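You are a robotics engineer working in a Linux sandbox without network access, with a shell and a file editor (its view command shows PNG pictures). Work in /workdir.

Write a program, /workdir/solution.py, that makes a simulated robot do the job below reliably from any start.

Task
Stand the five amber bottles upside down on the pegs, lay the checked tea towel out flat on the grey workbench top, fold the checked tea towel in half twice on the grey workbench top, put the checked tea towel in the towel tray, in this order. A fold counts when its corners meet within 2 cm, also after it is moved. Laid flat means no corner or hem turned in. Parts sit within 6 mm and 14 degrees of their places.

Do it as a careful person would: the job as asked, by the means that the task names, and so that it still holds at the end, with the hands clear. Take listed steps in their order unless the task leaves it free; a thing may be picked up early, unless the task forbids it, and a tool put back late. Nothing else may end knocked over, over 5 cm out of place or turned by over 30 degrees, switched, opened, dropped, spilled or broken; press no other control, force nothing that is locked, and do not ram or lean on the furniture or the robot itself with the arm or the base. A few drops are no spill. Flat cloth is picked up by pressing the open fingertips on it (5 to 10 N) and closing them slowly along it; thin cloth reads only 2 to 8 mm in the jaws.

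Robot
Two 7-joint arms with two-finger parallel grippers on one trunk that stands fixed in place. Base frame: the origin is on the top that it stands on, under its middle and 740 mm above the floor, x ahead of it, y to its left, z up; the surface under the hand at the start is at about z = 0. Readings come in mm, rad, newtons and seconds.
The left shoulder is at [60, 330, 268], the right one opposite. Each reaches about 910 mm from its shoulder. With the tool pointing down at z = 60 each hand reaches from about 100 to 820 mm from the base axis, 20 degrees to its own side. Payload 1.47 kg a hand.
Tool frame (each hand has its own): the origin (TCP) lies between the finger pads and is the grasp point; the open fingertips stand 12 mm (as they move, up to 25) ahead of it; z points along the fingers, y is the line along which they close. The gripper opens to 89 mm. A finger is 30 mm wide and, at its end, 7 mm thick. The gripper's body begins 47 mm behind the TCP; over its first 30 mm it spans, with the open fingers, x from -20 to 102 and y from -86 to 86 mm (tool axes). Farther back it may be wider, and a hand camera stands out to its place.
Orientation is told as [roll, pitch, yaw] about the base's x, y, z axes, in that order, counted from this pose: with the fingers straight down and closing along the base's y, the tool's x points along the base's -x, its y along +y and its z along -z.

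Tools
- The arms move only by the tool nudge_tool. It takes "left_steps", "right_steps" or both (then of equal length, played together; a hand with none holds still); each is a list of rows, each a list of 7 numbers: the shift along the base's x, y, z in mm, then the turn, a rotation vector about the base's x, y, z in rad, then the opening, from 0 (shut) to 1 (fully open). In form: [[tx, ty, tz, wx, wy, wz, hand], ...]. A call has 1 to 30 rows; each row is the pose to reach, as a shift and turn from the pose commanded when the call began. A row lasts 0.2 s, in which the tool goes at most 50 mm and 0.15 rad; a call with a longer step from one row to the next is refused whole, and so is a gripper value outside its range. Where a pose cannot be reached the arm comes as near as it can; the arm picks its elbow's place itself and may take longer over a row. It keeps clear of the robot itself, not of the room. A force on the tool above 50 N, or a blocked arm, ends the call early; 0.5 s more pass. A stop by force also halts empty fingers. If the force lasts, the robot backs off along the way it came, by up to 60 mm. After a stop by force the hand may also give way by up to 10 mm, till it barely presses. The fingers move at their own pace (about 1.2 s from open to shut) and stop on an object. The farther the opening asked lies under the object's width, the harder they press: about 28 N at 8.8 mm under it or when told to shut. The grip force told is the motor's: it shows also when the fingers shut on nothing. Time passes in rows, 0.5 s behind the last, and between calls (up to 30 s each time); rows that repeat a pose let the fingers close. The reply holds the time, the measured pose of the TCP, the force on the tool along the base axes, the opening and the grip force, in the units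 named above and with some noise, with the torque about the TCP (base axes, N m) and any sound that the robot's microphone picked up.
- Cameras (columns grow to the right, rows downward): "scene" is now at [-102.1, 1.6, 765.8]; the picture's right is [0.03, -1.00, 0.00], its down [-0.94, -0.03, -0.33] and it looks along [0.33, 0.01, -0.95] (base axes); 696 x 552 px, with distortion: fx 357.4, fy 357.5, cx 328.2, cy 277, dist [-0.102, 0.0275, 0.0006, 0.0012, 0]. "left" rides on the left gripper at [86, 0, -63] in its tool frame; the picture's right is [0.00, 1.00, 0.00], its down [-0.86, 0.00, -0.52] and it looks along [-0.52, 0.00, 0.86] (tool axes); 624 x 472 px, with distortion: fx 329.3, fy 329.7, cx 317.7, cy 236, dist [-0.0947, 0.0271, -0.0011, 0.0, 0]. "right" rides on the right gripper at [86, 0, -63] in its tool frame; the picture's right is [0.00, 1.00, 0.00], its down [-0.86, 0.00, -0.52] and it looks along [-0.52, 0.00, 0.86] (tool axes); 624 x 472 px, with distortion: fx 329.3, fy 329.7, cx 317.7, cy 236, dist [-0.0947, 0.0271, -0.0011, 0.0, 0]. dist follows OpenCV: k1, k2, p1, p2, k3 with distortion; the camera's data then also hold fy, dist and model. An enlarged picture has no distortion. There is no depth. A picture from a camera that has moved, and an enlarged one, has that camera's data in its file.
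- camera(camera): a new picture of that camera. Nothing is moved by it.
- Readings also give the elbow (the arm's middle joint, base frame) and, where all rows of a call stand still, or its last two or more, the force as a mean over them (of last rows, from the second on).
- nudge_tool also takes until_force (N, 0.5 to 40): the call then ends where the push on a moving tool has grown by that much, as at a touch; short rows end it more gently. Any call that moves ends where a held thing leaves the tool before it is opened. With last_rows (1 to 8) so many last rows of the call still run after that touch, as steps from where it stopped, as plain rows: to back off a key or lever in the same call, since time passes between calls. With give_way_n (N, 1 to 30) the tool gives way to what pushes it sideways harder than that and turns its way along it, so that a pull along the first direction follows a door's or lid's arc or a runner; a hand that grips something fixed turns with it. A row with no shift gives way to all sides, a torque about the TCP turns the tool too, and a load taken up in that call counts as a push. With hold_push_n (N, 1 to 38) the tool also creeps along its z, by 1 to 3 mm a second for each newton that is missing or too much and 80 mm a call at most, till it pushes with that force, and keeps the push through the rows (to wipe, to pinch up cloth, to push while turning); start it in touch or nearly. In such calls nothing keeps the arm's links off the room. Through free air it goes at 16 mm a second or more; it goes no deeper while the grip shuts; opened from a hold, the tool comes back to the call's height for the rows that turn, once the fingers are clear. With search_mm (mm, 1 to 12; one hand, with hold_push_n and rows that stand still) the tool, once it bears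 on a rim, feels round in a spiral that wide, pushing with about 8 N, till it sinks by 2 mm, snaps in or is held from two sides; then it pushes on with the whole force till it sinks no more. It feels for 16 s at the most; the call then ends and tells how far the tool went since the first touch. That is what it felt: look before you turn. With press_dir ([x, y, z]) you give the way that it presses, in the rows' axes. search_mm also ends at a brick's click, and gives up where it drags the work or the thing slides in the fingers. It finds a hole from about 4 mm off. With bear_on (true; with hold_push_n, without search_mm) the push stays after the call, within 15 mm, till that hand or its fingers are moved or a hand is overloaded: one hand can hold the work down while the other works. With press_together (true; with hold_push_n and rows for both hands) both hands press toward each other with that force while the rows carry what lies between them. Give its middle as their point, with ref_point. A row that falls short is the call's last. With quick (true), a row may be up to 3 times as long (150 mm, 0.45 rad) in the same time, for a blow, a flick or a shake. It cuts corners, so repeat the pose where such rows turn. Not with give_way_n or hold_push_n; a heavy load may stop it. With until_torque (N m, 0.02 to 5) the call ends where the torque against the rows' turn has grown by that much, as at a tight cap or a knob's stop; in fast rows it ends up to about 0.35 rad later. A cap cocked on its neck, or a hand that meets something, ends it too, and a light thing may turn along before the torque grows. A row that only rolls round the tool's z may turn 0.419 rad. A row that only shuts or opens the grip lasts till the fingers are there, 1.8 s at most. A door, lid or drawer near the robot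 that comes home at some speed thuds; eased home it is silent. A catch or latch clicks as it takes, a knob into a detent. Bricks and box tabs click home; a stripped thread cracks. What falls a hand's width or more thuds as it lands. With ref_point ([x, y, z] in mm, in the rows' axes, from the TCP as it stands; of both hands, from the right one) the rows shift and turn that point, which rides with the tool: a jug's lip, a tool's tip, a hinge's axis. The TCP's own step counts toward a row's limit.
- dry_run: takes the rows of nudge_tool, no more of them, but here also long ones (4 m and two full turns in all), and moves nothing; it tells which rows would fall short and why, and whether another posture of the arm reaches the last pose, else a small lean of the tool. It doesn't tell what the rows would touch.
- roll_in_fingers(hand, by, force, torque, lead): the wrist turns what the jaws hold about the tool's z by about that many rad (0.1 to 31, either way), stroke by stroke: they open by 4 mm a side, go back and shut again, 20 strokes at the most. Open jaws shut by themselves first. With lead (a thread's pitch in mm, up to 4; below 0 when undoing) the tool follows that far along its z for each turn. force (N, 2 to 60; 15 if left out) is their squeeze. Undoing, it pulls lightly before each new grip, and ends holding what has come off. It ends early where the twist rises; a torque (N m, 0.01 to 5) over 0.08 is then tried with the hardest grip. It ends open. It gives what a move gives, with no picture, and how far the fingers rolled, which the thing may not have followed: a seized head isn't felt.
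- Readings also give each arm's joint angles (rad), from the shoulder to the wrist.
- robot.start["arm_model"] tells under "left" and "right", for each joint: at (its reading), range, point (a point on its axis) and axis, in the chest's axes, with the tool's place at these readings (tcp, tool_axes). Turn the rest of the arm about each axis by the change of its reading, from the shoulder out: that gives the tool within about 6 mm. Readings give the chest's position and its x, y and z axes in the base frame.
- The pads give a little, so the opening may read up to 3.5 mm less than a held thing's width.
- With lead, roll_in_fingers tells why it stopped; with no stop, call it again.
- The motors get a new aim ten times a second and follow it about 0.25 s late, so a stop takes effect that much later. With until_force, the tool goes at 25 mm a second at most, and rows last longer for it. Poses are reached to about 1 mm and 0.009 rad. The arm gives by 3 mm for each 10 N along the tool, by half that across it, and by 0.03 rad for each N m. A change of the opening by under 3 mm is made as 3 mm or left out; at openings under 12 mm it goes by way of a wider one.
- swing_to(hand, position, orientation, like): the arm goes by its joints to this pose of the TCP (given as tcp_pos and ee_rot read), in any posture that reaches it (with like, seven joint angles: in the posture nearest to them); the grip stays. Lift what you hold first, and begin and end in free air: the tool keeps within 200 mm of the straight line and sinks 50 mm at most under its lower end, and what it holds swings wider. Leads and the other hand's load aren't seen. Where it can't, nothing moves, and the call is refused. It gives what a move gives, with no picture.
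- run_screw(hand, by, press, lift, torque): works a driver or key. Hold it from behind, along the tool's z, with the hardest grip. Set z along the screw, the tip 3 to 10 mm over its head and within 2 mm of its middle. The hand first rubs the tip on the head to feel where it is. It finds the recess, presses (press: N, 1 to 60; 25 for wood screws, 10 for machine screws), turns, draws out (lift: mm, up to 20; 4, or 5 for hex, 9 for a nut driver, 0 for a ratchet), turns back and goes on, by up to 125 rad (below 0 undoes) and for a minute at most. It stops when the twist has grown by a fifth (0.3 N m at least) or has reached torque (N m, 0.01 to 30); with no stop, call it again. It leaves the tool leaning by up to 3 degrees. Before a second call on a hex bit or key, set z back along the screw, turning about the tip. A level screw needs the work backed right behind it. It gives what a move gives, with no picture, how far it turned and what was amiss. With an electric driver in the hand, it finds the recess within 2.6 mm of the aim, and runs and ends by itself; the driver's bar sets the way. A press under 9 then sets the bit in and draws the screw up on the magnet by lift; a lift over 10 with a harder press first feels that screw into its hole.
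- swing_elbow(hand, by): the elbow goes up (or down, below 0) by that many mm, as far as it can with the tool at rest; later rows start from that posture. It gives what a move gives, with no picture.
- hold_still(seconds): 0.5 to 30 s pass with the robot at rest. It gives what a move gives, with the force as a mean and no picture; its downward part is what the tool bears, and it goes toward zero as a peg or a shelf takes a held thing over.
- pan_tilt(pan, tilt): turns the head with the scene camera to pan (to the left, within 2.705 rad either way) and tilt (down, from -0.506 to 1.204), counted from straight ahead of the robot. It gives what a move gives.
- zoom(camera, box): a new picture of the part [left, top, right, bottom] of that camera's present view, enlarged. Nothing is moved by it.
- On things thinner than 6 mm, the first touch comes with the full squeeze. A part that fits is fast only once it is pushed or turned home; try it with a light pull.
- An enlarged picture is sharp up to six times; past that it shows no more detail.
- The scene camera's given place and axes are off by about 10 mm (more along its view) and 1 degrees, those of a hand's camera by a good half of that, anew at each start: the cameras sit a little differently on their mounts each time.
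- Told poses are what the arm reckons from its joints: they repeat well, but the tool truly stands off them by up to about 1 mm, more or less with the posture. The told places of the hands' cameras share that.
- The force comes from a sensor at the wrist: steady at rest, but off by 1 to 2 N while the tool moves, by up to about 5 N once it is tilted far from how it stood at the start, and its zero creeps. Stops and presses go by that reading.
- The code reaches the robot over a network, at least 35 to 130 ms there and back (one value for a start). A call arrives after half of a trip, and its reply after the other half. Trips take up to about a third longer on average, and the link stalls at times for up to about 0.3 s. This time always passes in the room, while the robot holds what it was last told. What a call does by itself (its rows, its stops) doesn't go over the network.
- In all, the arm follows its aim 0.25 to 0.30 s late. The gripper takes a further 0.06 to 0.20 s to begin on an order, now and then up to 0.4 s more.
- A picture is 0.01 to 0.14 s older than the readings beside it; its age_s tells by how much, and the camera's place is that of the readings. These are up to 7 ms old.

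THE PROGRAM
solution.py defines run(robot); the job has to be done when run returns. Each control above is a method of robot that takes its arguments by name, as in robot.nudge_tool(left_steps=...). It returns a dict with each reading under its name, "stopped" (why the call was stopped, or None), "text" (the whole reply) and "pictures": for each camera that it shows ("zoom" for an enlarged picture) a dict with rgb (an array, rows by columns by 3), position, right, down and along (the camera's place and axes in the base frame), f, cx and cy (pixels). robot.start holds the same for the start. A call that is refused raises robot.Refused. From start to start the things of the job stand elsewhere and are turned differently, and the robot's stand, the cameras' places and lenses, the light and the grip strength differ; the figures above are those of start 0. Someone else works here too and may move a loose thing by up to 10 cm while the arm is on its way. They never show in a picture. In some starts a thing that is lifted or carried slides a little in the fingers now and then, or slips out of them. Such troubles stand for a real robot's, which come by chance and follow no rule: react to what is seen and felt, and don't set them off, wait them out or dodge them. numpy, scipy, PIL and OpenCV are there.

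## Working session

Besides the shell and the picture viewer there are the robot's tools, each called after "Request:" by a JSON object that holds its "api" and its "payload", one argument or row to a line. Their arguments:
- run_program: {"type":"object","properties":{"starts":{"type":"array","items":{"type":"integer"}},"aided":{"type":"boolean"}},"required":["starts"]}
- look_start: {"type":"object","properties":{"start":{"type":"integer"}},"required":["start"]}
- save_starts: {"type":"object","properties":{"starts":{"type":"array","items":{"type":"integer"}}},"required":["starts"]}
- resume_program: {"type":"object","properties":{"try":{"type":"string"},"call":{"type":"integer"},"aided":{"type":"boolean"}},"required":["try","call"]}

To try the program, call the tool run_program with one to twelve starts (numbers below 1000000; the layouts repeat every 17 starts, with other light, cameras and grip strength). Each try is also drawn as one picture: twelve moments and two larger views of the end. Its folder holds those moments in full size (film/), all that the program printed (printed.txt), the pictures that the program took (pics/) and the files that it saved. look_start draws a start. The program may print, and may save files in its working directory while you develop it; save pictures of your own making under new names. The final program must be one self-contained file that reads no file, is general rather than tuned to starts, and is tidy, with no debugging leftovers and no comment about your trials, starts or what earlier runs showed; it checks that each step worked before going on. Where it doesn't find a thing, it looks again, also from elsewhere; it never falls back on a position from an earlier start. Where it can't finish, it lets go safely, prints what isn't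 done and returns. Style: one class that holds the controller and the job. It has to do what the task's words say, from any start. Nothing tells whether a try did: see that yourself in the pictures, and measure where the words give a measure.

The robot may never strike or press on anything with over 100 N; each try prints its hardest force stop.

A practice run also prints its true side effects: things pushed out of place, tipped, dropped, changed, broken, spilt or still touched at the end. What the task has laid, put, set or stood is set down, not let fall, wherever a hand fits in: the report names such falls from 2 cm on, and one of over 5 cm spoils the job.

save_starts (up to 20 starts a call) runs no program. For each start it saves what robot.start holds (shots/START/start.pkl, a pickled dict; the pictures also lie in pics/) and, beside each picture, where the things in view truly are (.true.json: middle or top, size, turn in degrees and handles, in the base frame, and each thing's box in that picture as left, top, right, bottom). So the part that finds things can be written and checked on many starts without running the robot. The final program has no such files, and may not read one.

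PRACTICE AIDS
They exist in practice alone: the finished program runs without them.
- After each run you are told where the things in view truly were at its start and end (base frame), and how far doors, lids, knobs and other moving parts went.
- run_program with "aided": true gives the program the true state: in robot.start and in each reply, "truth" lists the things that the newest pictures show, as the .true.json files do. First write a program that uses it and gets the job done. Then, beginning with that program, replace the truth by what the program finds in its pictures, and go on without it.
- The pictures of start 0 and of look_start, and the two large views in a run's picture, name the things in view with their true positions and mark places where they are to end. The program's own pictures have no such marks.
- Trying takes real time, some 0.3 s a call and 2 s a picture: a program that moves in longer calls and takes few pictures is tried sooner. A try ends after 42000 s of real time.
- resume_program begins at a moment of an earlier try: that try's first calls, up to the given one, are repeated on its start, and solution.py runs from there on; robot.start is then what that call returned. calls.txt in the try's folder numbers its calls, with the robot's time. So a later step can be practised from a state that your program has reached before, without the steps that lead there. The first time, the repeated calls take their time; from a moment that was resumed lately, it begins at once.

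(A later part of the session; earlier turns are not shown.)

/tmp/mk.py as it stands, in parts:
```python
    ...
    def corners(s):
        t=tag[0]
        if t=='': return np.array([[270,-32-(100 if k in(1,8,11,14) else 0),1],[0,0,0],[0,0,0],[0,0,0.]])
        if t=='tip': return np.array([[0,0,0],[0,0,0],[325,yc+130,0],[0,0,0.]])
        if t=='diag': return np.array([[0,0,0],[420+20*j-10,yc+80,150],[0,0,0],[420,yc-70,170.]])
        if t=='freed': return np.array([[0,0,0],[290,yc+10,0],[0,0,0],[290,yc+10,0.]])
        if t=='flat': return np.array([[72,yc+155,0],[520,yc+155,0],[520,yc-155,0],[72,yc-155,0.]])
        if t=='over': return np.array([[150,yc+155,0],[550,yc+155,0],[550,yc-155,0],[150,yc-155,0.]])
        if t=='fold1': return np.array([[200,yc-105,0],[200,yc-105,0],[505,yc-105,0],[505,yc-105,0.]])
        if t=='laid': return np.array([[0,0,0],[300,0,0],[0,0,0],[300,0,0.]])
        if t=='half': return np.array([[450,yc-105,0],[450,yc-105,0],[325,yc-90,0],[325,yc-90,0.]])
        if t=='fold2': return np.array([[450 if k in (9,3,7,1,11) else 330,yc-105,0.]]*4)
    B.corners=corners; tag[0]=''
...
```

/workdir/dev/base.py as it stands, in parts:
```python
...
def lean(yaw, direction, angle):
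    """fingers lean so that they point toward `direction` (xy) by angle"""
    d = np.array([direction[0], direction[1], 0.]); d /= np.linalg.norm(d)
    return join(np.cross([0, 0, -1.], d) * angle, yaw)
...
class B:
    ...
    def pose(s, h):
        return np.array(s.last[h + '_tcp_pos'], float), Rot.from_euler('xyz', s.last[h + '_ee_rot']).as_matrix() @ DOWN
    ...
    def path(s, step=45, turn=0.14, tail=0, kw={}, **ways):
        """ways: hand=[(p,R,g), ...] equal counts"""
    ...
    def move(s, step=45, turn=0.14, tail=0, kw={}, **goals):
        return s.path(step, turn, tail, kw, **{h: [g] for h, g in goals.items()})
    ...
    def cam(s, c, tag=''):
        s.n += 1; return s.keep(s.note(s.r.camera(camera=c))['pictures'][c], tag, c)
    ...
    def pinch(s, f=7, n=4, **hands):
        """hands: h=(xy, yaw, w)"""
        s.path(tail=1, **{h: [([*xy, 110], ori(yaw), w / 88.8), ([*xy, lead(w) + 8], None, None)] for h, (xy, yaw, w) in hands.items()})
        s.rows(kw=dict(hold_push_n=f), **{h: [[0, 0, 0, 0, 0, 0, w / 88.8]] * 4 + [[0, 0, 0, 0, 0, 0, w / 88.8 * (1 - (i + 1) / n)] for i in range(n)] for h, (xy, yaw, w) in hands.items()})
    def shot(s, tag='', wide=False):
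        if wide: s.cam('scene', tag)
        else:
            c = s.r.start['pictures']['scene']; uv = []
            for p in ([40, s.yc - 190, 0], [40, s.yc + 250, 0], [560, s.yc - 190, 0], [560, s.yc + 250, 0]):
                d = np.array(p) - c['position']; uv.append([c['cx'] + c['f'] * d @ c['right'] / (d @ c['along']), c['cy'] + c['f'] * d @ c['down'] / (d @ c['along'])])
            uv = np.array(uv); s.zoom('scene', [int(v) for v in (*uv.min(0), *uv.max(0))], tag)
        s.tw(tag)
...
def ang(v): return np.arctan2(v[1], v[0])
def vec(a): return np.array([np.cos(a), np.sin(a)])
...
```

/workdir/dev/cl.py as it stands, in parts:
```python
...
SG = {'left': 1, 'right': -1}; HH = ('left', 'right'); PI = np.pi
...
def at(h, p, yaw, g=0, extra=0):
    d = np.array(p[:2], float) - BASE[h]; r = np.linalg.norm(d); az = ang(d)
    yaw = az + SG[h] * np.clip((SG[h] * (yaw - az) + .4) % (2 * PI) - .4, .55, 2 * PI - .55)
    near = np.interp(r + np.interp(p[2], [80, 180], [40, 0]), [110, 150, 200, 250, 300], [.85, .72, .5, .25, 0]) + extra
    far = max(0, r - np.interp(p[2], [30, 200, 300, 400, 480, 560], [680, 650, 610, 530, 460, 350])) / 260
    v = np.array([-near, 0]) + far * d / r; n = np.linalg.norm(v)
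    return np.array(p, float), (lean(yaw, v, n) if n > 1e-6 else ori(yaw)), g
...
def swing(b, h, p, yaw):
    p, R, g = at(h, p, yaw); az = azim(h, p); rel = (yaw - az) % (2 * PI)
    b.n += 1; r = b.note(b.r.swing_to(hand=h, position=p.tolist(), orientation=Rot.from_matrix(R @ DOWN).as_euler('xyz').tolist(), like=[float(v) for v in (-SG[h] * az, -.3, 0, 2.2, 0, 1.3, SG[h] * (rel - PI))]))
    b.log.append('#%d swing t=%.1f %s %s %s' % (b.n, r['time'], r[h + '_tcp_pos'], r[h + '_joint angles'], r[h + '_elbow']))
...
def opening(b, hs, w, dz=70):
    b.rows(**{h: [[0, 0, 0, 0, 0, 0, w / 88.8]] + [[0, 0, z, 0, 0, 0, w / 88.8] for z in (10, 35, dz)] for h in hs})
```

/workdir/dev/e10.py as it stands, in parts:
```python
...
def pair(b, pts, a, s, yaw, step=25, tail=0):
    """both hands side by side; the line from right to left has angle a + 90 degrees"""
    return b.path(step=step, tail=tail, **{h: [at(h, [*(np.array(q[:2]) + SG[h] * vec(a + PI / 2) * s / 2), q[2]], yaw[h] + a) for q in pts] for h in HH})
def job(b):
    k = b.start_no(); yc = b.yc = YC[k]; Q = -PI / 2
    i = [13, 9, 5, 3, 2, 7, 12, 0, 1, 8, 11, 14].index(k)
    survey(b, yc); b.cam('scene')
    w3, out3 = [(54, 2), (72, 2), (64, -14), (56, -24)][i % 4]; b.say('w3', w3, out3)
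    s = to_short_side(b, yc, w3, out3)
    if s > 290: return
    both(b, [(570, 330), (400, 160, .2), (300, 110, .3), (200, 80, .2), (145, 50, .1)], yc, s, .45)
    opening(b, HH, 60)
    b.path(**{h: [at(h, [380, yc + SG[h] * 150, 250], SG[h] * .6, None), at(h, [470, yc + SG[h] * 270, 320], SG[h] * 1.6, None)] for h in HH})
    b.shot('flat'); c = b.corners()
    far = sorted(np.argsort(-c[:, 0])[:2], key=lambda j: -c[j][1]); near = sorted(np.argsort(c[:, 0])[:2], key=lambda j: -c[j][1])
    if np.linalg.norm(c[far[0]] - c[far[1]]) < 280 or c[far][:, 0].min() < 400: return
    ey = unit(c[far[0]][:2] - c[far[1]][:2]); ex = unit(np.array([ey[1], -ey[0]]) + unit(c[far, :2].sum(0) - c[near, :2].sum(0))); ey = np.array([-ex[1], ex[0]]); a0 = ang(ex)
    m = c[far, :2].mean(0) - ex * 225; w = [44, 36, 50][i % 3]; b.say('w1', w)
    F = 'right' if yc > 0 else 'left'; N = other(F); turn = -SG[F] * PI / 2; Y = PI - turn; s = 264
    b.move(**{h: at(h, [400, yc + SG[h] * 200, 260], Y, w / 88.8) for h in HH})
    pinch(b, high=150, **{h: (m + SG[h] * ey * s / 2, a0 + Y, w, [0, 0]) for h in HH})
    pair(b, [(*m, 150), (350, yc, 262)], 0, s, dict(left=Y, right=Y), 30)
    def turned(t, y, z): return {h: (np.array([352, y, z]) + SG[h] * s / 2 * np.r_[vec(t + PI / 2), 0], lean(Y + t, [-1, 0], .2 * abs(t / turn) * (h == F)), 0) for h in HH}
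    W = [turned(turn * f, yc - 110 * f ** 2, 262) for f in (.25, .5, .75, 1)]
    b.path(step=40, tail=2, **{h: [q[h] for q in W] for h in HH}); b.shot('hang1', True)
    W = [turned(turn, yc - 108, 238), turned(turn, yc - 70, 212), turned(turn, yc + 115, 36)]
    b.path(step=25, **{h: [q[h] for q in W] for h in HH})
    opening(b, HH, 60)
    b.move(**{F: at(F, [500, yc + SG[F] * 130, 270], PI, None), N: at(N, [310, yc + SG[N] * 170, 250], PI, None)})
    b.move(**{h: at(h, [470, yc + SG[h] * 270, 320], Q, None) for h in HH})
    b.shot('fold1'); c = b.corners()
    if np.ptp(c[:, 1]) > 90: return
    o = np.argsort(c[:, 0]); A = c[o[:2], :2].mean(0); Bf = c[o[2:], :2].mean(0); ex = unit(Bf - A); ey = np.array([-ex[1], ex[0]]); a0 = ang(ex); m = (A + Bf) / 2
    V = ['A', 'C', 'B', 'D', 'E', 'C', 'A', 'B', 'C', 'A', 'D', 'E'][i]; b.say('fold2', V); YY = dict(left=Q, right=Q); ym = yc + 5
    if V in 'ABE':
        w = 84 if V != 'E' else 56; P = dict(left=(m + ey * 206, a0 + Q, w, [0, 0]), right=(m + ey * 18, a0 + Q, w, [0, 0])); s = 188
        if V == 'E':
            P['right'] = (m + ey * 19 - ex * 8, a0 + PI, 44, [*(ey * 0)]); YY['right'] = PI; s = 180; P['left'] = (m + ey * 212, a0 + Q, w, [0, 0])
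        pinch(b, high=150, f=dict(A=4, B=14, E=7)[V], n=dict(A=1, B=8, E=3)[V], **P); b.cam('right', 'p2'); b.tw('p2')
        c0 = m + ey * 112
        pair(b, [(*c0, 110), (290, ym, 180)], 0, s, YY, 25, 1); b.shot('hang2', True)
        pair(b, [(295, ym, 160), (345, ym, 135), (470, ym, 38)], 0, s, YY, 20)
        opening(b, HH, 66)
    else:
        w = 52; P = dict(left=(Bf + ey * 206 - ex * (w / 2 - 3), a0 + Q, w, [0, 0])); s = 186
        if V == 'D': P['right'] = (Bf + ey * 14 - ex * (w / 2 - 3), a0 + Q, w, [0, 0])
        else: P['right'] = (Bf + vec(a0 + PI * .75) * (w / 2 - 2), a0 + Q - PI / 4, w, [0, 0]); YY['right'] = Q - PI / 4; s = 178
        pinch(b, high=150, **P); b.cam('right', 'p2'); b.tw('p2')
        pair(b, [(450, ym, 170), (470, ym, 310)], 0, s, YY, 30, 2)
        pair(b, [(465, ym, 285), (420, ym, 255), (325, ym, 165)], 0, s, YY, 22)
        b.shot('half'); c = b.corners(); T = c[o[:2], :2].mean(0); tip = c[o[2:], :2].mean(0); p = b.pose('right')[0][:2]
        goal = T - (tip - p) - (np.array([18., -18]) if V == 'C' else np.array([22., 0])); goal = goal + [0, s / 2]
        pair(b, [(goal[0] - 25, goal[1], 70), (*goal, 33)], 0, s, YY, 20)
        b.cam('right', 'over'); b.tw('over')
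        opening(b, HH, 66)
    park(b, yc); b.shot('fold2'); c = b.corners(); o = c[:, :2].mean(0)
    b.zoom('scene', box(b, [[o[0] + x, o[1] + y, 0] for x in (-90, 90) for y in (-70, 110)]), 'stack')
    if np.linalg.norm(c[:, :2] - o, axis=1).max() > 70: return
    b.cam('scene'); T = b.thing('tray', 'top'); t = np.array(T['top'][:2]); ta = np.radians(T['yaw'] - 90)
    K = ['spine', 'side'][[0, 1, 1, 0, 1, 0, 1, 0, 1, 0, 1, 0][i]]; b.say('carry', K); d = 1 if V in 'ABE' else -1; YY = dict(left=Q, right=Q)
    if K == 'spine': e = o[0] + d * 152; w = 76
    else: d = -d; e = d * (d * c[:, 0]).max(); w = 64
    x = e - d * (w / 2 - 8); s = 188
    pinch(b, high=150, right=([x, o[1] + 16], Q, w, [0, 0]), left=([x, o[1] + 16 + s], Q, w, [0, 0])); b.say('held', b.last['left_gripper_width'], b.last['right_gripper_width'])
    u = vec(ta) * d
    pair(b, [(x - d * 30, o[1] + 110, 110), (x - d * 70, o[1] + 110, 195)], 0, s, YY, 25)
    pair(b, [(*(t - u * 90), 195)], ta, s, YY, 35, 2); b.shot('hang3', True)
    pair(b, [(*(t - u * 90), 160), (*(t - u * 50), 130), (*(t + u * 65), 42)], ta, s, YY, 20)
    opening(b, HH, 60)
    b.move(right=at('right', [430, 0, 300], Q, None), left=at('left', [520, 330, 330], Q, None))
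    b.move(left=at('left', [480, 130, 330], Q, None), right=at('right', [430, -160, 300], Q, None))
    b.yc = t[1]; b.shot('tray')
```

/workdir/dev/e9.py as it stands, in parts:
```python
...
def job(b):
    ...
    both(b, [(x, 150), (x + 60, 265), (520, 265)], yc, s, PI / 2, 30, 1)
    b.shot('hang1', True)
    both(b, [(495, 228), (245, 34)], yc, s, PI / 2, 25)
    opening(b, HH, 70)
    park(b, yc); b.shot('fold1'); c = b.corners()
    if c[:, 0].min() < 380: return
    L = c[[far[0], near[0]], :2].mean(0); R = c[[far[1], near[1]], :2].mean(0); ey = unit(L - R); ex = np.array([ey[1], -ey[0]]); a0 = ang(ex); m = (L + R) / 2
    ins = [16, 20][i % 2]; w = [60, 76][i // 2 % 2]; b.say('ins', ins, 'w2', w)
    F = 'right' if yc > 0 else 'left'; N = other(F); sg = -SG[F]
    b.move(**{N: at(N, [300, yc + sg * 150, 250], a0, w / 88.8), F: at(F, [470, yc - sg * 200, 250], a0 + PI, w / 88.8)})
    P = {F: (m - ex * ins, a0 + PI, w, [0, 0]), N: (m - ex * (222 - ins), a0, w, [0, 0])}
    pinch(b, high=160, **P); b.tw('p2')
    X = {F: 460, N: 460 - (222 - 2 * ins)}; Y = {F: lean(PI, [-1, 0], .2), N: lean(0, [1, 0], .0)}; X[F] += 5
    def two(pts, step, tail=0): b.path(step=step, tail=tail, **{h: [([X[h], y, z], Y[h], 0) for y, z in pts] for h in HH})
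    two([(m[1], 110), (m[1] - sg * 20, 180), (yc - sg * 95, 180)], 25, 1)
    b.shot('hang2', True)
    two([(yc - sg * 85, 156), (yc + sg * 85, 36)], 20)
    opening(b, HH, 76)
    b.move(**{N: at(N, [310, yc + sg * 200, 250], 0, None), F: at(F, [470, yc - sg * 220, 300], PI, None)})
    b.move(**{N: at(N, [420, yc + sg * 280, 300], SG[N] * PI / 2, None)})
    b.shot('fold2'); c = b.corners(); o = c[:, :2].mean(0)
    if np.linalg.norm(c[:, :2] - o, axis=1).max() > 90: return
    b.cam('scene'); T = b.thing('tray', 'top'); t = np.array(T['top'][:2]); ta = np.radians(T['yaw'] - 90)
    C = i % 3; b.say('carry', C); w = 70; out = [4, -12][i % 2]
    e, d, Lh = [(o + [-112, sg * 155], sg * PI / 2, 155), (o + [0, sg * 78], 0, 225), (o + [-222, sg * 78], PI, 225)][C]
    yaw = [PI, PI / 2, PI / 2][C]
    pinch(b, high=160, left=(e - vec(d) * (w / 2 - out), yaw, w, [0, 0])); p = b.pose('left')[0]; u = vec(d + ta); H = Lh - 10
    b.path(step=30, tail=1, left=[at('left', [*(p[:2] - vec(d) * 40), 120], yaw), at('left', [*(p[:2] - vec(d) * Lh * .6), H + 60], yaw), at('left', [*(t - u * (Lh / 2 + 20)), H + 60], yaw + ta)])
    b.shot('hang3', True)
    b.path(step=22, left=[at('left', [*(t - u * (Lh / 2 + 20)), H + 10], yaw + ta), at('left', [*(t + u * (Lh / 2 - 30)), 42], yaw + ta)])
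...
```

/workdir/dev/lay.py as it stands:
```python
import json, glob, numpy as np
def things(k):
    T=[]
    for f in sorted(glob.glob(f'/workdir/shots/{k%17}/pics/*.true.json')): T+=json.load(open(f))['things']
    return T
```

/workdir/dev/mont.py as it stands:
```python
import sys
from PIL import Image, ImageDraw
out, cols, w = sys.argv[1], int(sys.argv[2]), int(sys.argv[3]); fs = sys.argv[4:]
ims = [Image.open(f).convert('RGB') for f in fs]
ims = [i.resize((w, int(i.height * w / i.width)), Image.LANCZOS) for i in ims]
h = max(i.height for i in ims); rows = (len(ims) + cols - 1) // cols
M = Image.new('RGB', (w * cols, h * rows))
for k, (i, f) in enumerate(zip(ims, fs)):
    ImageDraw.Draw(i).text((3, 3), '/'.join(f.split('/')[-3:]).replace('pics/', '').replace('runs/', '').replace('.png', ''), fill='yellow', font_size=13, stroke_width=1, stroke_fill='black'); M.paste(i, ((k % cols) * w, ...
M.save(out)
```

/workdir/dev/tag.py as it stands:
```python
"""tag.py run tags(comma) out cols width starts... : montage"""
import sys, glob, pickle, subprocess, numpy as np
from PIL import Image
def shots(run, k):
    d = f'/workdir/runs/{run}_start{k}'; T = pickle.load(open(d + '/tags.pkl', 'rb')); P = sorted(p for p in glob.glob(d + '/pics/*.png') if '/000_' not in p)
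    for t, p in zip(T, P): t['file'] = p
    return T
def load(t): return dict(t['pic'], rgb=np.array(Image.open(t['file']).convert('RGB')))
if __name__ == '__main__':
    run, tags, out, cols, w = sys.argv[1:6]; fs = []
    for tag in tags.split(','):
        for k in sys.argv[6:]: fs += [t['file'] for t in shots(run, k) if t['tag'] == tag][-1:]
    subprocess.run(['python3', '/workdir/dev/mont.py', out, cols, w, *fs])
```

```bash
cd /workdir; python3 - <<'E'
s=open('dev/e10.py').read()
a=s.index("    b.move(**{h: at(h, [400, yc + SG[h] * 200, 260], Y"); e=s.index("    b.shot('fold1')")
s=s[:a]+"""    sg = -SG[F]
    for h in HH: swing(b, h, [400, yc + SG[h] * 200, 260], Y)
    pinch(b, high=150, **{h: (m + SG[h] * ey * s / 2, a0 + Y, w, [0, 0]) for h in HH})
    pair(b, [(*m, 150), (370, yc, 262)], 0, s, dict(left=Y, right=Y), 30)
    def turned(t, y, z): return {h: at(h, np.array([370, y, z]) + SG[h] * s / 2 * np.r_[vec(t + PI / 2), 0], Y + t, 0, (.12 if h == F else .05) * abs(t / turn)) for h in HH}
    W = [turned(turn * f, yc - sg * 115 * f ** 2, 262) for f in (.25, .5, .75, 1)]
    b.path(step=40, tail=2, **{h: [q[h] for q in W] for h in HH}); b.shot('hang1', True)
    W = [turned(turn, yc - sg * 113, 238), turned(turn, yc - sg * 75, 212), turned(turn, yc + sg * 20, 120), turned(turn, yc + sg * 105, 36)]
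    b.path(step=25, **{h: [q[h] for q in W] for h in HH})
    opening(b, HH, 56)
    b.move(**{F: at(F, [500, yc + SG[F] * 130, 270], PI, None), N: at(N, [330, yc + SG[N] * 170, 250], PI, None)})
    Q = -sg * PI / 2
    for h in (F, N): swing(b, h, [470, yc + SG[h] * 270, 320], Q)
"""+s[e:]
s=s.replace("ey = np.array([-ex[1], ex[0]]); a0 = ang(ex); m = (A + Bf) / 2","ey = np.array([-ex[1], ex[0]]) * sg; a0 = ang(ex); m = (A + Bf) / 2")
s=s.replace("P = dict(left=(m + ey * 206, a0 + Q, w, [0, 0]), right=(m + ey * 18, a0 + Q, w, [0, 0]))","P = {N: (m + ey * 206, a0 + Q, w, [0, 0]), F: (m + ey * 18, a0 + Q, w, [0, 0])}")
s=s.replace("P['right'] = (m + ey * 19 - ex * 8, a0 + PI, 44, [*(ey * 0)]); YY['right'] = PI; s = 180; P['left'] =","P[F] = (m + ey * 19 - ex * 8, a0 + PI, 44, [0, 0]); YY[F] = PI; s = 180; P[N] =")
s=s.replace("P = dict(left=(Bf + ey * 206 - ex * (w / 2 - 3), a0 + Q, w, [0, 0]))","P = {N: (Bf + ey * 206 - ex * (w / 2 - 3), a0 + Q, w, [0, 0])}").replace("P['right'] = (Bf + ey * 14","P[F] = (Bf + ey * 14")
s=s.replace("P['right'] = (Bf + vec(a0 + PI * .75) * (w / 2 - 2), a0 + Q - PI / 4, w, [0, 0]); YY['right'] = Q - PI / 4","P[F] = (Bf + vec(a0 + sg * PI * .75) * (w / 2 - 2), a0 + Q * 1.5, w, [0, 0]); YY[F] = Q * 1.5")
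s=s.replace("b.cam('right', 'p2')","b.cam(F, 'p2')").replace("b.cam('right', 'over')","b.cam(F, 'over')").replace("p = b.pose('right')[0][:2]","p = b.pose(F)[0][:2]")
s=s.replace("np.array([18., -18]) if","np.array([18., -18 * sg]) if").replace("goal = goal + [0, s / 2]","goal = goal + [0, sg * s / 2]")
s=s.replace("(290, ym, 180)]","(310, ym, 180)]").replace("[(295, ym, 160), (345, ym, 135), (470, ym, 38)]","[(315, ym, 160), (365, ym, 135), (490, ym, 38)]")
s=s.replace("pinch(b, high=150, right=([x, o[1] + 16], Q, w, [0, 0]), left=([x, o[1] + 16 + s], Q, w, [0, 0]))","pinch(b, high=150, **{F: ([x, o[1] + sg * 16], Q, w, [0, 0]), N: ([x, o[1] + sg * (16 + s)], Q, w, [0, 0])})")
s=s.replace("pair(b, [(x - d * 30, o[1] + 110, 110), (x - d * 70, o[1] + 110, 195)], 0, s, YY, 25)","pair(b, [(x - d * 30, o[1] + sg * 110, 110), (x - d * 70, o[1] + sg * 110, 195)], 0, s, YY, 25)")
s=s.replace("    pair(b, [(*(t - u * 90), 195)], ta, s, YY, 35, 2); b.shot('hang3', True)\n    pair(b, [(*(t - u * 90), 160), (*(t - u * 50), 130), (*(t + u * 65), 42)], ta, s, YY, 20)",
"""    def over(pts, step, tail=0): b.path(step=step, tail=tail, **{h: [(np.r_[t + u * a + SG[h] * vec(ta + PI / 2) * s / 2, z], lean(Q + ta, *dict(left=([-1, 0], .2), right=([0.3, 1], .5))[h]), 0) for a, z in pts] for h in HH})
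    over([(-90, 195)], 35, 2); b.shot('hang3', True)
    over([(-90, 160), (-50, 130), (65, 42)], 20)""")
s=s.replace("Q = -PI / 2\n    i =","\n    i =")
s=s.replace("""    b.move(right=at('right', [430, 0, 300], Q, None), left=at('left', [520, 330, 330], Q, None))
    b.move(left=at('left', [480, 130, 330], Q, None), right=at('right', [430, -160, 300], Q, None))""","""    b.move(right=at('right', [430, -100, 300], Q, None), left=at('left', [420, 560, 250], Q, None))
    swing(b, 'left', [330, 640, 200], PI)""")
open('dev/e10.py','w').write(s)
E
cat dev/base.py dev/cl.py dev/e10.py > solution.py
python3 - <<'E'
s=open('/tmp/mk.py').read()
s=s.replace("yc-105","yc-105*np.sign(yc)").replace("yc-90,","yc-90*np.sign(yc),").replace("[200,","[218,").replace("[505,","[524,").replace("else 330","else 345")
open('/tmp/mk.py','w').write(s)
E
python3 /tmp/mk.py q 13 9 5 3 2 7 12 0 1 8 11 14
```

```text
-- 13
-- 9
44 {'GAP': (23, 'wrist', 'fore')} l[238, -60, 262] r[502, -60, 262]
-- 5
44 {'GAP': (23, 'wrist', 'fore')} l[238, -60, 262] r[502, -60, 262]
-- 3
-- 2
-- 7
-- 12
44 {'GAP': (23, 'wrist', 'fore')} l[238, -60, 262] r[502, -60, 262]
-- 0
44 {'GAP': (6, 'wrist', 'fore')} l[238, -100, 262] r[502, -100, 262]
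46 {'GAP': (9, 'wrist', 'fore')} l[238, 120, 36] r[502, 120, 36]
66 {'ELBOW': -149} l[216, 403, 195] r[267, 222, 195]
68 {'ELBOW': -147} l[365, 445, 42] r[416, 264, 42]
-- 1
67 {'ELBOW': -146} l[226, 343, 195] r[200, 156, 195]
69 {'LIMIT right': (2, 7), 'ELBOW': -145} l[380, 321, 42] r[353, 135, 42]
-- 8
43 {'GAP': (20, 'fore', 'wrist')} l[502, 68, 262] r[238, 68, 262]
45 {'GAP': (22, 'fore', 'wrist')} l[502, -152, 36] r[238, -152, 36]
65 {'FAST right': 11, 'ELBOW': -149} l[226, 388, 195] r[209, 200, 195]
67 {'ELBOW': -146} l[380, 374, 42] r[363, 186, 42]
-- 11
35 {'ELBOW': -102} l[145, 102, 120] r[145, -164, 120]
43 {'GAP': (12, 'fore', 'wrist')} l[502, 84, 262] r[238, 84, 262]
45 {'GAP': (16, 'fore', 'wrist')} l[502, -136, 36] r[238, -136, 36]
67 {'ELBOW': -159} l[217, 359, 195] r[221, 171, 195]
69 {'ELBOW': -158} l[372, 362, 42] r[376, 174, 42]
-- 14
43 {'GAP': (15, 'fore', 'wrist')} l[502, 78, 262] r[238, 78, 262]
45 {'GAP': (18, 'fore', 'wrist')} l[502, -142, 36] r[238, -142, 36]
65 {'ELBOW': -152} l[222, 366, 195] r[235, 178, 195]
67 {'ELBOW': -150} l[376, 376, 42] r[389, 189, 42]
```

```bash
cd /workdir; python3 - <<'E'
s=open('dev/e10.py').read()
s=s.replace("*dict(left=([-1, 0], .2), right=([0.3, 1], .5))[h])","*dict(left=([-1, 0], np.interp(t[0] + u[0] * a, [210, 300, 380], [.6, .3, .1])), right=([0.1, 1], np.interp(t[1], [230, 430], [.15, .5])))[h])")
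open('dev/e10.py','w').write(s)
E
cat dev/base.py dev/cl.py dev/e10.py > solution.py; python3 /tmp/mk.py q 13 5 0 1 8 11 | grep -v "'GAP': ([0-9]"
```

```text
-- 13
-- 5
-- 0
-- 1
67 {'LIMIT right': (10, 7)} l[226, 343, 195] r[200, 156, 195]
69 {'LIMIT right': (0, 7)} l[380, 321, 42] r[353, 135, 42]
-- 8
65 {'LIMIT right': (11, 7)} l[226, 388, 195] r[209, 200, 195]
67 {'LIMIT right': (0, 7)} l[380, 374, 42] r[364, 187, 42]
-- 11
35 {'ELBOW': -102} l[145, 102, 120] r[145, -164, 120]
```

Request:
{"api": "run_program", "payload": {
  "starts": [13,9,5,3,2,7,12,0,1,8,11,14],
  "aided": true
}}

```text
start 13: the program ran to its end; ended at 168 s after 74 calls; force stops 0; side effects: none; picture: runs/013_start13/film.png
truly, at the start (base frame, mm): draining rack middle [227.0, -244.0, 52.0], turned -95.0 degrees; amber bottle middle [378.0, -404.0, 27.0], turned 82.0 degrees; amber bottle middle [386.0, -350.0, 27.0], turned 82.0 degrees; amber bottle middle [393.0, -298.0, 27.0], turned 82.0 degrees; amber bottle middle [401.0, -247.0, 27.0], turned 82.0 degrees; amber bottle middle [407.0, -198.0, 27.0], turned 82.0 degrees; checked tea towel middle [261.0, 110.0, 19.0], its own corners [[270.0, -32.0, 1.0], [325.0, 89.0, 2.0], [210.0, 199.0, 1.0], [190.0, 66.0, 1.0]], 27% lying open; grey workbench top top [123.0, 28.0, 0.0], turned 90.0 degrees; towel tray top [345.0, 426.0, 4.0], turned 91.0 degrees; rinsing board middle [320.0, -289.0, 8.0], turned 82.0 degrees; towel tray middle [345.0, 426.0, 13.0], turned 91.0 degrees
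truly, at the end (base frame, mm): draining rack middle [227.0, -244.0, 52.0], turned -95.0 degrees; amber bottle middle [378.0, -404.0, 27.0], turned 82.0 degrees; amber bottle middle [386.0, -350.0, 27.0], turned 82.0 degrees; amber bottle middle [393.0, -298.0, 27.0], turned 82.0 degrees; amber bottle middle [401.0, -247.0, 27.0], turned 82.0 degrees; amber bottle middle [407.0, -198.0, 27.0], turned 82.0 degrees; checked tea towel middle [383.0, 422.0, 10.0], its own corners [[339.0, 314.0, 9.0], [303.0, 328.0, 5.0], [301.0, 318.0, 8.0], [326.0, 325.0, 8.0]], 26% lying open; grey workbench top top [123.0, 28.0, 0.0], turned 90.0 degrees; towel tray top [345.0, 426.0, 4.0], turned 91.0 degrees; towel tray middle [345.0, 426.0, 13.0], turned 91.0 degrees; rinsing board middle [320.0, -289.0, 8.0], turned 82.0 degrees

start 9: the program ran to its end; ended at 175 s after 70 calls; force stops 0; side effects: none; picture: runs/013_start9/film.png
truly, at the start (base frame, mm): draining rack middle [281.0, -339.0, 52.0], turned 104.0 degrees; amber bottle middle [456.0, -404.0, 27.0], turned 94.0 degrees; amber bottle middle [452.0, -349.0, 27.0], turned 94.0 degrees; amber bottle middle [448.0, -297.0, 27.0], turned 94.0 degrees; amber bottle middle [444.0, -245.0, 27.0], turned 94.0 degrees; amber bottle middle [441.0, -196.0, 27.0], turned 94.0 degrees; checked tea towel middle [261.0, 110.0, 19.0], its own corners [[270.0, -32.0, 1.0], [325.0, 89.0, 2.0], [210.0, 199.0, 1.0], [190.0, 66.0, 1.0]], 27% lying open; grey workbench top top [123.0, 28.0, 0.0], turned 90.0 degrees; towel tray top [347.0, 418.0, 4.0], turned 92.0 degrees; rinsing board middle [374.0, -304.0, 8.0], turned 94.0 degrees
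truly, at the end (base frame, mm): draining rack middle [281.0, -339.0, 52.0], turned 104.0 degrees; amber bottle middle [456.0, -404.0, 27.0], turned 94.0 degrees; amber bottle middle [452.0, -349.0, 27.0], turned 94.0 degrees; amber bottle middle [448.0, -297.0, 27.0], turned 94.0 degrees; amber bottle middle [444.0, -245.0, 27.0], turned 94.0 degrees; amber bottle middle [441.0, -196.0, 27.0], turned 94.0 degrees; checked tea towel middle [276.0, 41.0, 15.0], its own corners [[397.0, 1.0, 1.0], [375.0, 32.0, 1.0], [229.0, -41.0, 25.0], [233.0, -34.0, 36.0]], 20% lying open; grey workbench top top [123.0, 28.0, 0.0], turned 90.0 degrees; towel tray top [347.0, 418.0, 4.0], turned 92.0 degrees; rinsing board middle [374.0, -304.0, 8.0], turned 94.0 degrees; towel tray middle [347.0, 418.0, 13.0], turned 92.0 degrees

start 5: the program ran to its end; ended at 207 s after 74 calls; force stops 0; side effects: none; picture: runs/013_start5/film.png
truly, at the start (base frame, mm): draining rack middle [228.0, -278.0, 52.0], turned 76.0 degrees; amber bottle middle [409.0, -381.0, 27.0], turned 88.0 degrees; amber bottle middle [411.0, -326.0, 27.0], turned 88.0 degrees; amber bottle middle [413.0, -274.0, 27.0], turned 88.0 degrees; amber bottle middle [414.0, -222.0, 27.0], turned 88.0 degrees; amber bottle middle [416.0, -173.0, 27.0], turned 88.0 degrees; checked tea towel middle [261.0, 110.0, 19.0], its own corners [[270.0, -32.0, 1.0], [325.0, 89.0, 2.0], [210.0, 199.0, 1.0], [190.0, 66.0, 1.0]], 27% lying open; grey workbench top top [123.0, 28.0, 0.0], turned 90.0 degrees; towel tray top [348.0, 367.0, 4.0], turned 87.0 degrees; rinsing board middle [339.0, -273.0, 8.0], turned 88.0 degrees; towel tray middle [348.0, 367.0, 13.0], turned 87.0 degrees
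truly, at the end (base frame, mm): draining rack middle [228.0, -278.0, 52.0], turned 76.0 degrees; amber bottle middle [409.0, -381.0, 27.0], turned 88.0 degrees; amber bottle middle [411.0, -326.0, 27.0], turned 88.0 degrees; amber bottle middle [413.0, -274.0, 27.0], turned 88.0 degrees; amber bottle middle [414.0, -222.0, 27.0], turned 88.0 degrees; amber bottle middle [416.0, -173.0, 27.0], turned 88.0 degrees; checked tea towel middle [307.0, 381.0, 13.0], its own corners [[370.0, 397.0, 5.0], [352.0, 399.0, 5.0], [238.0, 271.0, 7.0], [238.0, 275.0, 8.0]], 22% lying open; grey workbench top top [123.0, 28.0, 0.0], turned 90.0 degrees; towel tray top [348.0, 367.0, 4.0], turned 87.0 degrees; towel tray middle [348.0, 367.0, 13.0], turned 87.0 degrees; rinsing board middle [339.0, -273.0, 8.0], turned 88.0 degrees

start 3: the program ran to its end; ended at 111 s after 46 calls; force stops 0; side effects: none; picture: runs/013_start3/film.png
truly, at the start (base frame, mm): draining rack middle [264.0, -240.0, 52.0], turned 164.0 degrees; amber bottle middle [453.0, -377.0, 27.0], turned 87.0 degrees; amber bottle middle [456.0, -322.0, 27.0], turned 87.0 degrees; amber bottle middle [459.0, -270.0, 27.0], turned 87.0 degrees; amber bottle middle [462.0, -218.0, 27.0], turned 87.0 degrees; amber bottle middle [465.0, -169.0, 27.0], turned 87.0 degrees; checked tea towel middle [261.0, 110.0, 19.0], its own corners [[270.0, -32.0, 1.0], [325.0, 89.0, 2.0], [210.0, 199.0, 1.0], [190.0, 66.0, 1.0]], 27% lying open; grey workbench top top [123.0, 28.0, 0.0], turned 90.0 degrees; towel tray top [324.0, 399.0, 4.0], turned 91.0 degrees; rinsing board middle [385.0, -267.0, 8.0], turned 87.0 degrees; towel tray middle [324.0, 399.0, 13.0], turned 91.0 degrees
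truly, at the end (base frame, mm): draining rack middle [264.0, -240.0, 52.0], turned 164.0 degrees; amber bottle middle [453.0, -377.0, 27.0], turned 87.0 degrees; amber bottle middle [456.0, -322.0, 27.0], turned 87.0 degrees; amber bottle middle [459.0, -270.0, 27.0], turned 87.0 degrees; amber bottle middle [462.0, -218.0, 27.0], turned 87.0 degrees; amber bottle middle [465.0, -169.0, 27.0], turned 87.0 degrees; checked tea towel middle [290.0, 79.0, 2.0], its own corners [[101.0, -80.0, 1.0], [523.0, -56.0, 3.0], [507.0, 197.0, 9.0], [112.0, 187.0, 1.0]], 88% lying open; grey workbench top top [123.0, 28.0, 0.0], turned 90.0 degrees; towel tray top [324.0, 399.0, 4.0], turned 91.0 degrees; rinsing board middle [385.0, -267.0, 8.0], turned 87.0 degrees; towel tray middle [324.0, 399.0, 13.0], turned 91.0 degrees

start 2: the program ran to its end; ended at 165 s after 69 calls; force stops 0; side effects: none; picture: runs/013_start2/film.png
truly, at the start (base frame, mm): draining rack middle [308.0, -229.0, 52.0], turned -98.0 degrees; amber bottle middle [415.0, -406.0, 27.0], turned 82.0 degrees; amber bottle middle [423.0, -351.0, 27.0], turned 82.0 degrees; amber bottle middle [431.0, -300.0, 27.0], turned 82.0 degrees; amber bottle middle [438.0, -248.0, 27.0], turned 82.0 degrees; amber bottle middle [445.0, -200.0, 27.0], turned 82.0 degrees; checked tea towel middle [261.0, 110.0, 19.0], its own corners [[270.0, -32.0, 1.0], [325.0, 89.0, 2.0], [211.0, 198.0, 1.0], [190.0, 63.0, 1.0]], 27% lying open; grey workbench top top [123.0, 28.0, 0.0], turned 90.0 degrees; towel tray top [348.0, 373.0, 4.0], turned 94.0 degrees; rinsing board middle [357.0, -290.0, 8.0], turned 82.0 degrees; towel tray middle [348.0, 373.0, 13.0], turned 94.0 degrees
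truly, at the end (base frame, mm): draining rack middle [308.0, -229.0, 52.0], turned -98.0 degrees; amber bottle middle [415.0, -406.0, 27.0], turned 82.0 degrees; amber bottle middle [423.0, -351.0, 27.0], turned 82.0 degrees; amber bottle middle [431.0, -300.0, 27.0], turned 82.0 degrees; amber bottle middle [438.0, -248.0, 27.0], turned 82.0 degrees; amber bottle middle [445.0, -200.0, 27.0], turned 82.0 degrees; checked tea towel middle [418.0, 77.0, 10.0], its own corners [[421.0, -72.0, 13.0], [462.0, 73.0, 1.0], [276.0, 25.0, 1.0], [364.0, -35.0, 1.0]], 32% lying open; grey workbench top top [123.0, 28.0, 0.0], turned 90.0 degrees; towel tray top [348.0, 373.0, 4.0], turned 94.0 degrees; towel tray middle [348.0, 373.0, 13.0], turned 94.0 degrees; rinsing board middle [357.0, -290.0, 8.0], turned 82.0 degrees

start 7: the program ran to its end; ended at 161 s after 68 calls; force stops 0; side effects: none; picture: runs/013_start7/film.png
truly, at the start (base frame, mm): draining rack middle [299.0, -253.0, 52.0], turned 112.0 degrees; amber bottle middle [445.0, -392.0, 27.0], turned 96.0 degrees; amber bottle middle [440.0, -337.0, 27.0], turned 96.0 degrees; amber bottle middle [435.0, -285.0, 27.0], turned 96.0 degrees; amber bottle middle [430.0, -233.0, 27.0], turned 96.0 degrees; amber bottle middle [425.0, -185.0, 27.0], turned 96.0 degrees; checked tea towel middle [261.0, 110.0, 19.0], its own corners [[270.0, -32.0, 1.0], [325.0, 89.0, 2.0], [210.0, 199.0, 1.0], [190.0, 66.0, 1.0]], 27% lying open; grey workbench top top [123.0, 28.0, 0.0], turned 90.0 degrees; towel tray top [360.0, 373.0, 4.0], turned 87.0 degrees; rinsing board middle [361.0, -294.0, 8.0], turned 96.0 degrees; towel tray middle [360.0, 373.0, 13.0], turned 87.0 degrees
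truly, at the end (base frame, mm): draining rack middle [299.0, -253.0, 52.0], turned 112.0 degrees; amber bottle middle [445.0, -392.0, 27.0], turned 96.0 degrees; amber bottle middle [440.0, -337.0, 27.0], turned 96.0 degrees; amber bottle middle [435.0, -285.0, 27.0], turned 96.0 degrees; amber bottle middle [430.0, -233.0, 27.0], turned 96.0 degrees; amber bottle middle [425.0, -185.0, 27.0], turned 96.0 degrees; checked tea towel middle [405.0, 65.0, 10.0], its own corners [[391.0, -91.0, 1.0], [379.0, 134.0, 19.0], [442.0, 12.0, 2.0], [470.0, -31.0, 2.0]], 28% lying open; grey workbench top top [123.0, 28.0, 0.0], turned 90.0 degrees; towel tray top [360.0, 373.0, 4.0], turned 87.0 degrees; towel tray middle [360.0, 373.0, 13.0], turned 87.0 degrees; rinsing board middle [361.0, -294.0, 8.0], turned 96.0 degrees

start 12: the program ran to its end; ended at 177 s after 74 calls; force stops 0; side effects: none; picture: runs/013_start12/film.png
truly, at the start (base frame, mm): draining rack middle [369.0, -359.0, 52.0], turned -86.0 degrees; amber bottle middle [464.0, -373.0, 27.0], turned 94.0 degrees; amber bottle middle [460.0, -318.0, 27.0], turned 94.0 degrees; amber bottle middle [457.0, -266.0, 27.0], turned 94.0 degrees; amber bottle middle [453.0, -214.0, 27.0], turned 94.0 degrees; amber bottle middle [450.0, -165.0, 27.0], turned 94.0 degrees; checked tea towel middle [261.0, 110.0, 19.0], its own corners [[270.0, -32.0, 1.0], [325.0, 89.0, 2.0], [210.0, 199.0, 1.0], [190.0, 66.0, 1.0]], 27% lying open; grey workbench top top [123.0, 28.0, 0.0], turned 90.0 degrees; towel tray top [354.0, 383.0, 4.0], turned 95.0 degrees; rinsing board middle [383.0, -272.0, 8.0], turned 94.0 degrees; towel tray middle [354.0, 383.0, 13.0], turned 95.0 degrees
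truly, at the end (base frame, mm): draining rack middle [369.0, -359.0, 52.0], turned -86.0 degrees; amber bottle middle [464.0, -373.0, 27.0], turned 94.0 degrees; amber bottle middle [460.0, -318.0, 27.0], turned 94.0 degrees; amber bottle middle [457.0, -266.0, 27.0], turned 94.0 degrees; amber bottle middle [453.0, -214.0, 27.0], turned 94.0 degrees; amber bottle middle [450.0, -165.0, 27.0], turned 94.0 degrees; checked tea towel middle [336.0, 396.0, 16.0], its own corners [[376.0, 361.0, 5.0], [335.0, 399.0, 5.0], [296.0, 276.0, 5.0], [275.0, 271.0, 21.0]], 23% lying open; grey workbench top top [123.0, 28.0, 0.0], turned 90.0 degrees; towel tray top [354.0, 383.0, 4.0], turned 95.0 degrees; towel tray middle [354.0, 383.0, 13.0], turned 95.0 degrees; rinsing board middle [383.0, -272.0, 8.0], turned 94.0 degrees

start 0: the program ran to its end; ended at 120 s after 52 calls; force stops 0; side effects: none; picture: runs/013_start0/film.png
truly, at the start (base frame, mm): draining rack middle [277.0, -320.0, 52.0], turned -101.0 degrees; amber bottle middle [452.0, -396.0, 27.0], turned 91.0 degrees; amber bottle middle [451.0, -341.0, 27.0], turned 91.0 degrees; amber bottle middle [450.0, -289.0, 27.0], turned 91.0 degrees; amber bottle middle [449.0, -237.0, 27.0], turned 91.0 degrees; amber bottle middle [448.0, -188.0, 27.0], turned 91.0 degrees; checked tea towel middle [263.0, 110.0, 23.0], its own corners [[270.0, -31.0, 1.0], [325.0, 90.0, 2.0], [213.0, 196.0, 16.0], [191.0, 89.0, 1.0]], 26% lying open; grey workbench top top [123.0, 28.0, 0.0], turned 90.0 degrees; towel tray top [328.0, 337.0, 4.0], turned 106.0 degrees; rinsing board middle [376.0, -292.0, 8.0], turned 91.0 degrees; towel tray middle [328.0, 337.0, 13.0], turned 106.0 degrees
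truly, at the end (base frame, mm): draining rack middle [277.0, -320.0, 52.0], turned -101.0 degrees; amber bottle middle [452.0, -396.0, 27.0], turned 91.0 degrees; amber bottle middle [451.0, -341.0, 27.0], turned 91.0 degrees; amber bottle middle [450.0, -289.0, 27.0], turned 91.0 degrees; amber bottle middle [449.0, -237.0, 27.0], turned 91.0 degrees; amber bottle middle [448.0, -188.0, 27.0], turned 91.0 degrees; checked tea towel middle [250.0, -51.0, 8.0], its own corners [[505.0, -112.0, 11.0], [113.0, -127.0, 3.0], [121.0, 142.0, 35.0], [297.0, -95.0, 1.0]], 44% lying open; grey workbench top top [123.0, 28.0, 0.0], turned 90.0 degrees; towel tray top [328.0, 337.0, 4.0], turned 106.0 degrees; rinsing board middle [376.0, -292.0, 8.0], turned 91.0 degrees; towel tray middle [328.0, 337.0, 13.0], turned 106.0 degrees

start 1: the program ran to its end; ended at 168 s after 70 calls; force stops 0; side effects: none; picture: runs/013_start1/film.png
truly, at the start (base frame, mm): draining rack middle [242.0, -357.0, 49.0], turned -90.0 degrees; amber bottle middle [464.0, -487.0, 27.0], turned 91.0 degrees; amber bottle middle [462.0, -432.0, 27.0], turned 91.0 degrees; amber bottle middle [461.0, -380.0, 27.0], turned 91.0 degrees; amber bottle middle [460.0, -328.0, 27.0], turned 91.0 degrees; amber bottle middle [459.0, -279.0, 27.0], turned 91.0 degrees; checked tea towel middle [263.0, 8.0, 21.0], its own corners [[270.0, -131.0, 1.0], [324.0, -11.0, 2.0], [210.0, 95.0, 1.0], [187.0, -40.0, 6.0]], 25% lying open; grey workbench top top [123.0, -72.0, 0.0], turned 90.0 degrees; towel tray top [302.0, 237.0, 4.0], turned 82.0 degrees; painted t-shirt middle [160.0, -656.0, 32.0], its own corners (two of the hem, then the upper outer ends) [[239.0, -652.0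, 1.0], [167.0, -660.0, 1.0], [111.0, -558.0, 1.0], [215.0, -733.0, 1.0]], the middle of its top edge [76.0, -634.0, 5.0], 21% lying open
truly, at the end (base frame, mm): draining rack middle [243.0, -357.0, 49.0], turned -91.0 degrees; amber bottle middle [464.0, -487.0, 27.0], turned 91.0 degrees; amber bottle middle [462.0, -432.0, 27.0], turned 91.0 degrees; amber bottle middle [461.0, -380.0, 27.0], turned 91.0 degrees; amber bottle middle [460.0, -328.0, 27.0], turned 91.0 degrees; amber bottle middle [459.0, -279.0, 27.0], turned 91.0 degrees; checked tea towel middle [381.0, -35.0, 12.0], its own corners [[425.0, 80.0, 12.0], [431.0, -17.0, 1.0], [368.0, -153.0, 18.0], [369.0, 125.0, 18.0]], 27% lying open; grey workbench top top [123.0, -72.0, 0.0], turned 90.0 degrees; towel tray top [302.0, 237.0, 4.0], turned 82.0 degrees; rinsing board middle [387.0, -383.0, 8.0], turned 91.0 degrees; towel tray middle [302.0, 237.0, 13.0], turned 82.0 degrees

start 8: the program ran to its end; ended at 178 s after 73 calls; force stops 0; side effects: none; picture: runs/013_start8/film.png
truly, at the start (base frame, mm): draining rack middle [240.0, -384.0, 50.0], turned -96.0 degrees; amber bottle middle [453.0, -493.0, 27.0], turned 91.0 degrees; amber bottle middle [452.0, -438.0, 27.0], turned 91.0 degrees; amber bottle middle [451.0, -386.0, 27.0], turned 91.0 degrees; amber bottle middle [450.0, -334.0, 27.0], turned 91.0 degrees; amber bottle middle [449.0, -285.0, 27.0], turned 91.0 degrees; checked tea towel middle [261.0, 10.0, 19.0], its own corners [[270.0, -132.0, 1.0], [325.0, -11.0, 2.0], [210.0, 99.0, 1.0], [189.0, -33.0, 1.0]], 27% lying open; grey workbench top top [123.0, -72.0, 0.0], turned 90.0 degrees; towel tray top [307.0, 286.0, 4.0],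 turned 85.0 degrees; rinsing board middle [377.0, -389.0, 8.0], turned 91.0 degrees
truly, at the end (base frame, mm): draining rack middle [240.0, -384.0, 50.0], turned -96.0 degrees; amber bottle middle [453.0, -493.0, 27.0], turned 91.0 degrees; amber bottle middle [452.0, -438.0, 27.0], turned 91.0 degrees; amber bottle middle [451.0, -386.0, 27.0], turned 91.0 degrees; amber bottle middle [450.0, -334.0, 27.0], turned 91.0 degrees; amber bottle middle [449.0, -285.0, 27.0], turned 91.0 degrees; checked tea towel middle [343.0, 289.0, 10.0], its own corners [[286.0, 403.0, 9.0], [284.0, 399.0, 11.0], [252.0, 387.0, 5.0], [294.0, 386.0, 9.0]], 27% lying open; grey workbench top top [123.0, -72.0, 0.0], turned 90.0 degrees; towel tray top [307.0, 286.0, 4.0], turned 85.0 degrees; towel tray middle [307.0, 286.0, 13.0], turned 85.0 degrees; rinsing board middle [377.0, -389.0, 8.0], turned 91.0 degrees

start 11: the program ran to its end; ended at 120 s after 52 calls; force stops 1, the hardest at 61 N; side effects: none; picture: runs/013_start11/film.png
truly, at the start (base frame, mm): draining rack middle [240.0, -349.0, 52.0], turned 56.0 degrees; amber bottle middle [411.0, -487.0, 27.0], turned 78.0 degrees; amber bottle middle [422.0, -433.0, 27.0], turned 78.0 degrees; amber bottle middle [432.0, -382.0, 27.0], turned 78.0 degrees; amber bottle middle [443.0, -332.0, 27.0], turned 78.0 degrees; amber bottle middle [453.0, -284.0, 27.0], turned 78.0 degrees; checked tea towel middle [261.0, 10.0, 19.0], its own corners [[270.0, -132.0, 1.0], [325.0, -11.0, 2.0], [210.0, 98.0, 1.0], [189.0, -33.0, 1.0]], 27% lying open; grey workbench top top [123.0, -72.0, 0.0], turned 90.0 degrees; towel tray top [309.0, 267.0, 4.0], turned 91.0 degrees; rinsing board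 middle [360.0, -369.0, 8.0], turned 78.0 degrees; painted t-shirt middle [160.0, -656.0, 32.0], its own corners (two of the hem, then the upper outer ends) [[239.0, -652.0, 1.0], [167.0, -660.0, 1.0], [111.0, -558.0, 1.0], [215.0, -733.0, 1.0]], the middle of its top edge [76.0, -634.0, 5.0], 21% lying open; towel tray middle [309.0, 267.0, 13.0], turned 91.0 degrees
truly, at the end (base frame, mm): draining rack middle [240.0, -349.0, 52.0], turned 56.0 degrees; amber bottle middle [411.0, -487.0, 27.0], turned 78.0 degrees; amber bottle middle [422.0, -433.0, 27.0], turned 78.0 degrees; amber bottle middle [432.0, -382.0, 27.0], turned 78.0 degrees; amber bottle middle [443.0, -332.0, 27.0], turned 78.0 degrees; amber bottle middle [453.0, -284.0, 27.0], turned 78.0 degrees; checked tea towel middle [462.0, -9.0, 15.0], its own corners [[475.0, -89.0, 3.0], [337.0, 69.0, 1.0], [546.0, 30.0, -78.0], [530.0, 16.0, 1.0]], 28% lying open; grey workbench top top [123.0, -72.0, 0.0], turned 90.0 degrees; towel tray top [309.0, 267.0, 4.0], turned 91.0 degrees; rinsing board middle [360.0, -369.0, 8.0], turned 78.0 degrees; towel tray middle [309.0, 267.0, 13.0], turned 91.0 degrees

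start 14: the program ran to its end; ended at 153 s after 62 calls; force stops 0; side effects: none; picture: runs/013_start14/film.png
truly, at the start (base frame, mm): draining rack middle [292.0, -387.0, 52.0], turned -103.0 degrees; amber bottle middle [437.0, -467.0, 27.0], turned 90.0 degrees; amber bottle middle [437.0, -413.0, 27.0], turned 90.0 degrees; amber bottle middle [437.0, -361.0, 27.0], turned 90.0 degrees; amber bottle middle [437.0, -309.0, 27.0], turned 90.0 degrees; amber bottle middle [437.0, -259.0, 27.0], turned 90.0 degrees; checked tea towel middle [261.0, 10.0, 19.0], its own corners [[270.0, -132.0, 1.0], [325.0, -11.0, 2.0], [210.0, 99.0, 1.0], [189.0, -33.0, 1.0]], 27% lying open; grey workbench top top [123.0, -72.0, 0.0], turned 90.0 degrees; towel tray top [318.0, 278.0, 4.0], turned 94.0 degrees; rinsing board middle [363.0, -362.0, 8.0], turned 90.0 degrees; painted t-shirt middle [160.0, -656.0, 32.0], its own corners (two of the hem, then the upper outer ends) [[239.0, -652.0, 1.0], [167.0, -660.0, 1.0], [111.0, -558.0, 1.0], [215.0, -733.0, 1.0]], the middle of its top edge [76.0, -634.0, 5.0], 21% lying open; towel tray middle [318.0, 278.0, 13.0], turned 94.0 degrees
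truly, at the end (base frame, mm): draining rack middle [292.0, -387.0, 52.0], turned -103.0 degrees; amber bottle middle [437.0, -467.0, 27.0], turned 90.0 degrees; amber bottle middle [437.0, -413.0, 27.0], turned 90.0 degrees; amber bottle middle [437.0, -361.0, 27.0], turned 90.0 degrees; amber bottle middle [437.0, -309.0, 27.0], turned 90.0 degrees; amber bottle middle [437.0, -259.0, 27.0], turned 90.0 degrees; checked tea towel middle [425.0, -27.0, 9.0], its own corners [[353.0, 86.0, 1.0], [294.0, 23.0, 1.0], [407.0, 34.0, 1.0], [415.0, 99.0, 11.0]], 31% lying open; grey workbench top top [123.0, -72.0, 0.0], turned 90.0 degrees; towel tray top [318.0, 278.0, 4.0], turned 94.0 degrees; rinsing board middle [363.0, -362.0, 8.0], turned 90.0 degrees; towel tray middle [318.0, 278.0, 13.0], turned 94.0 degrees
```

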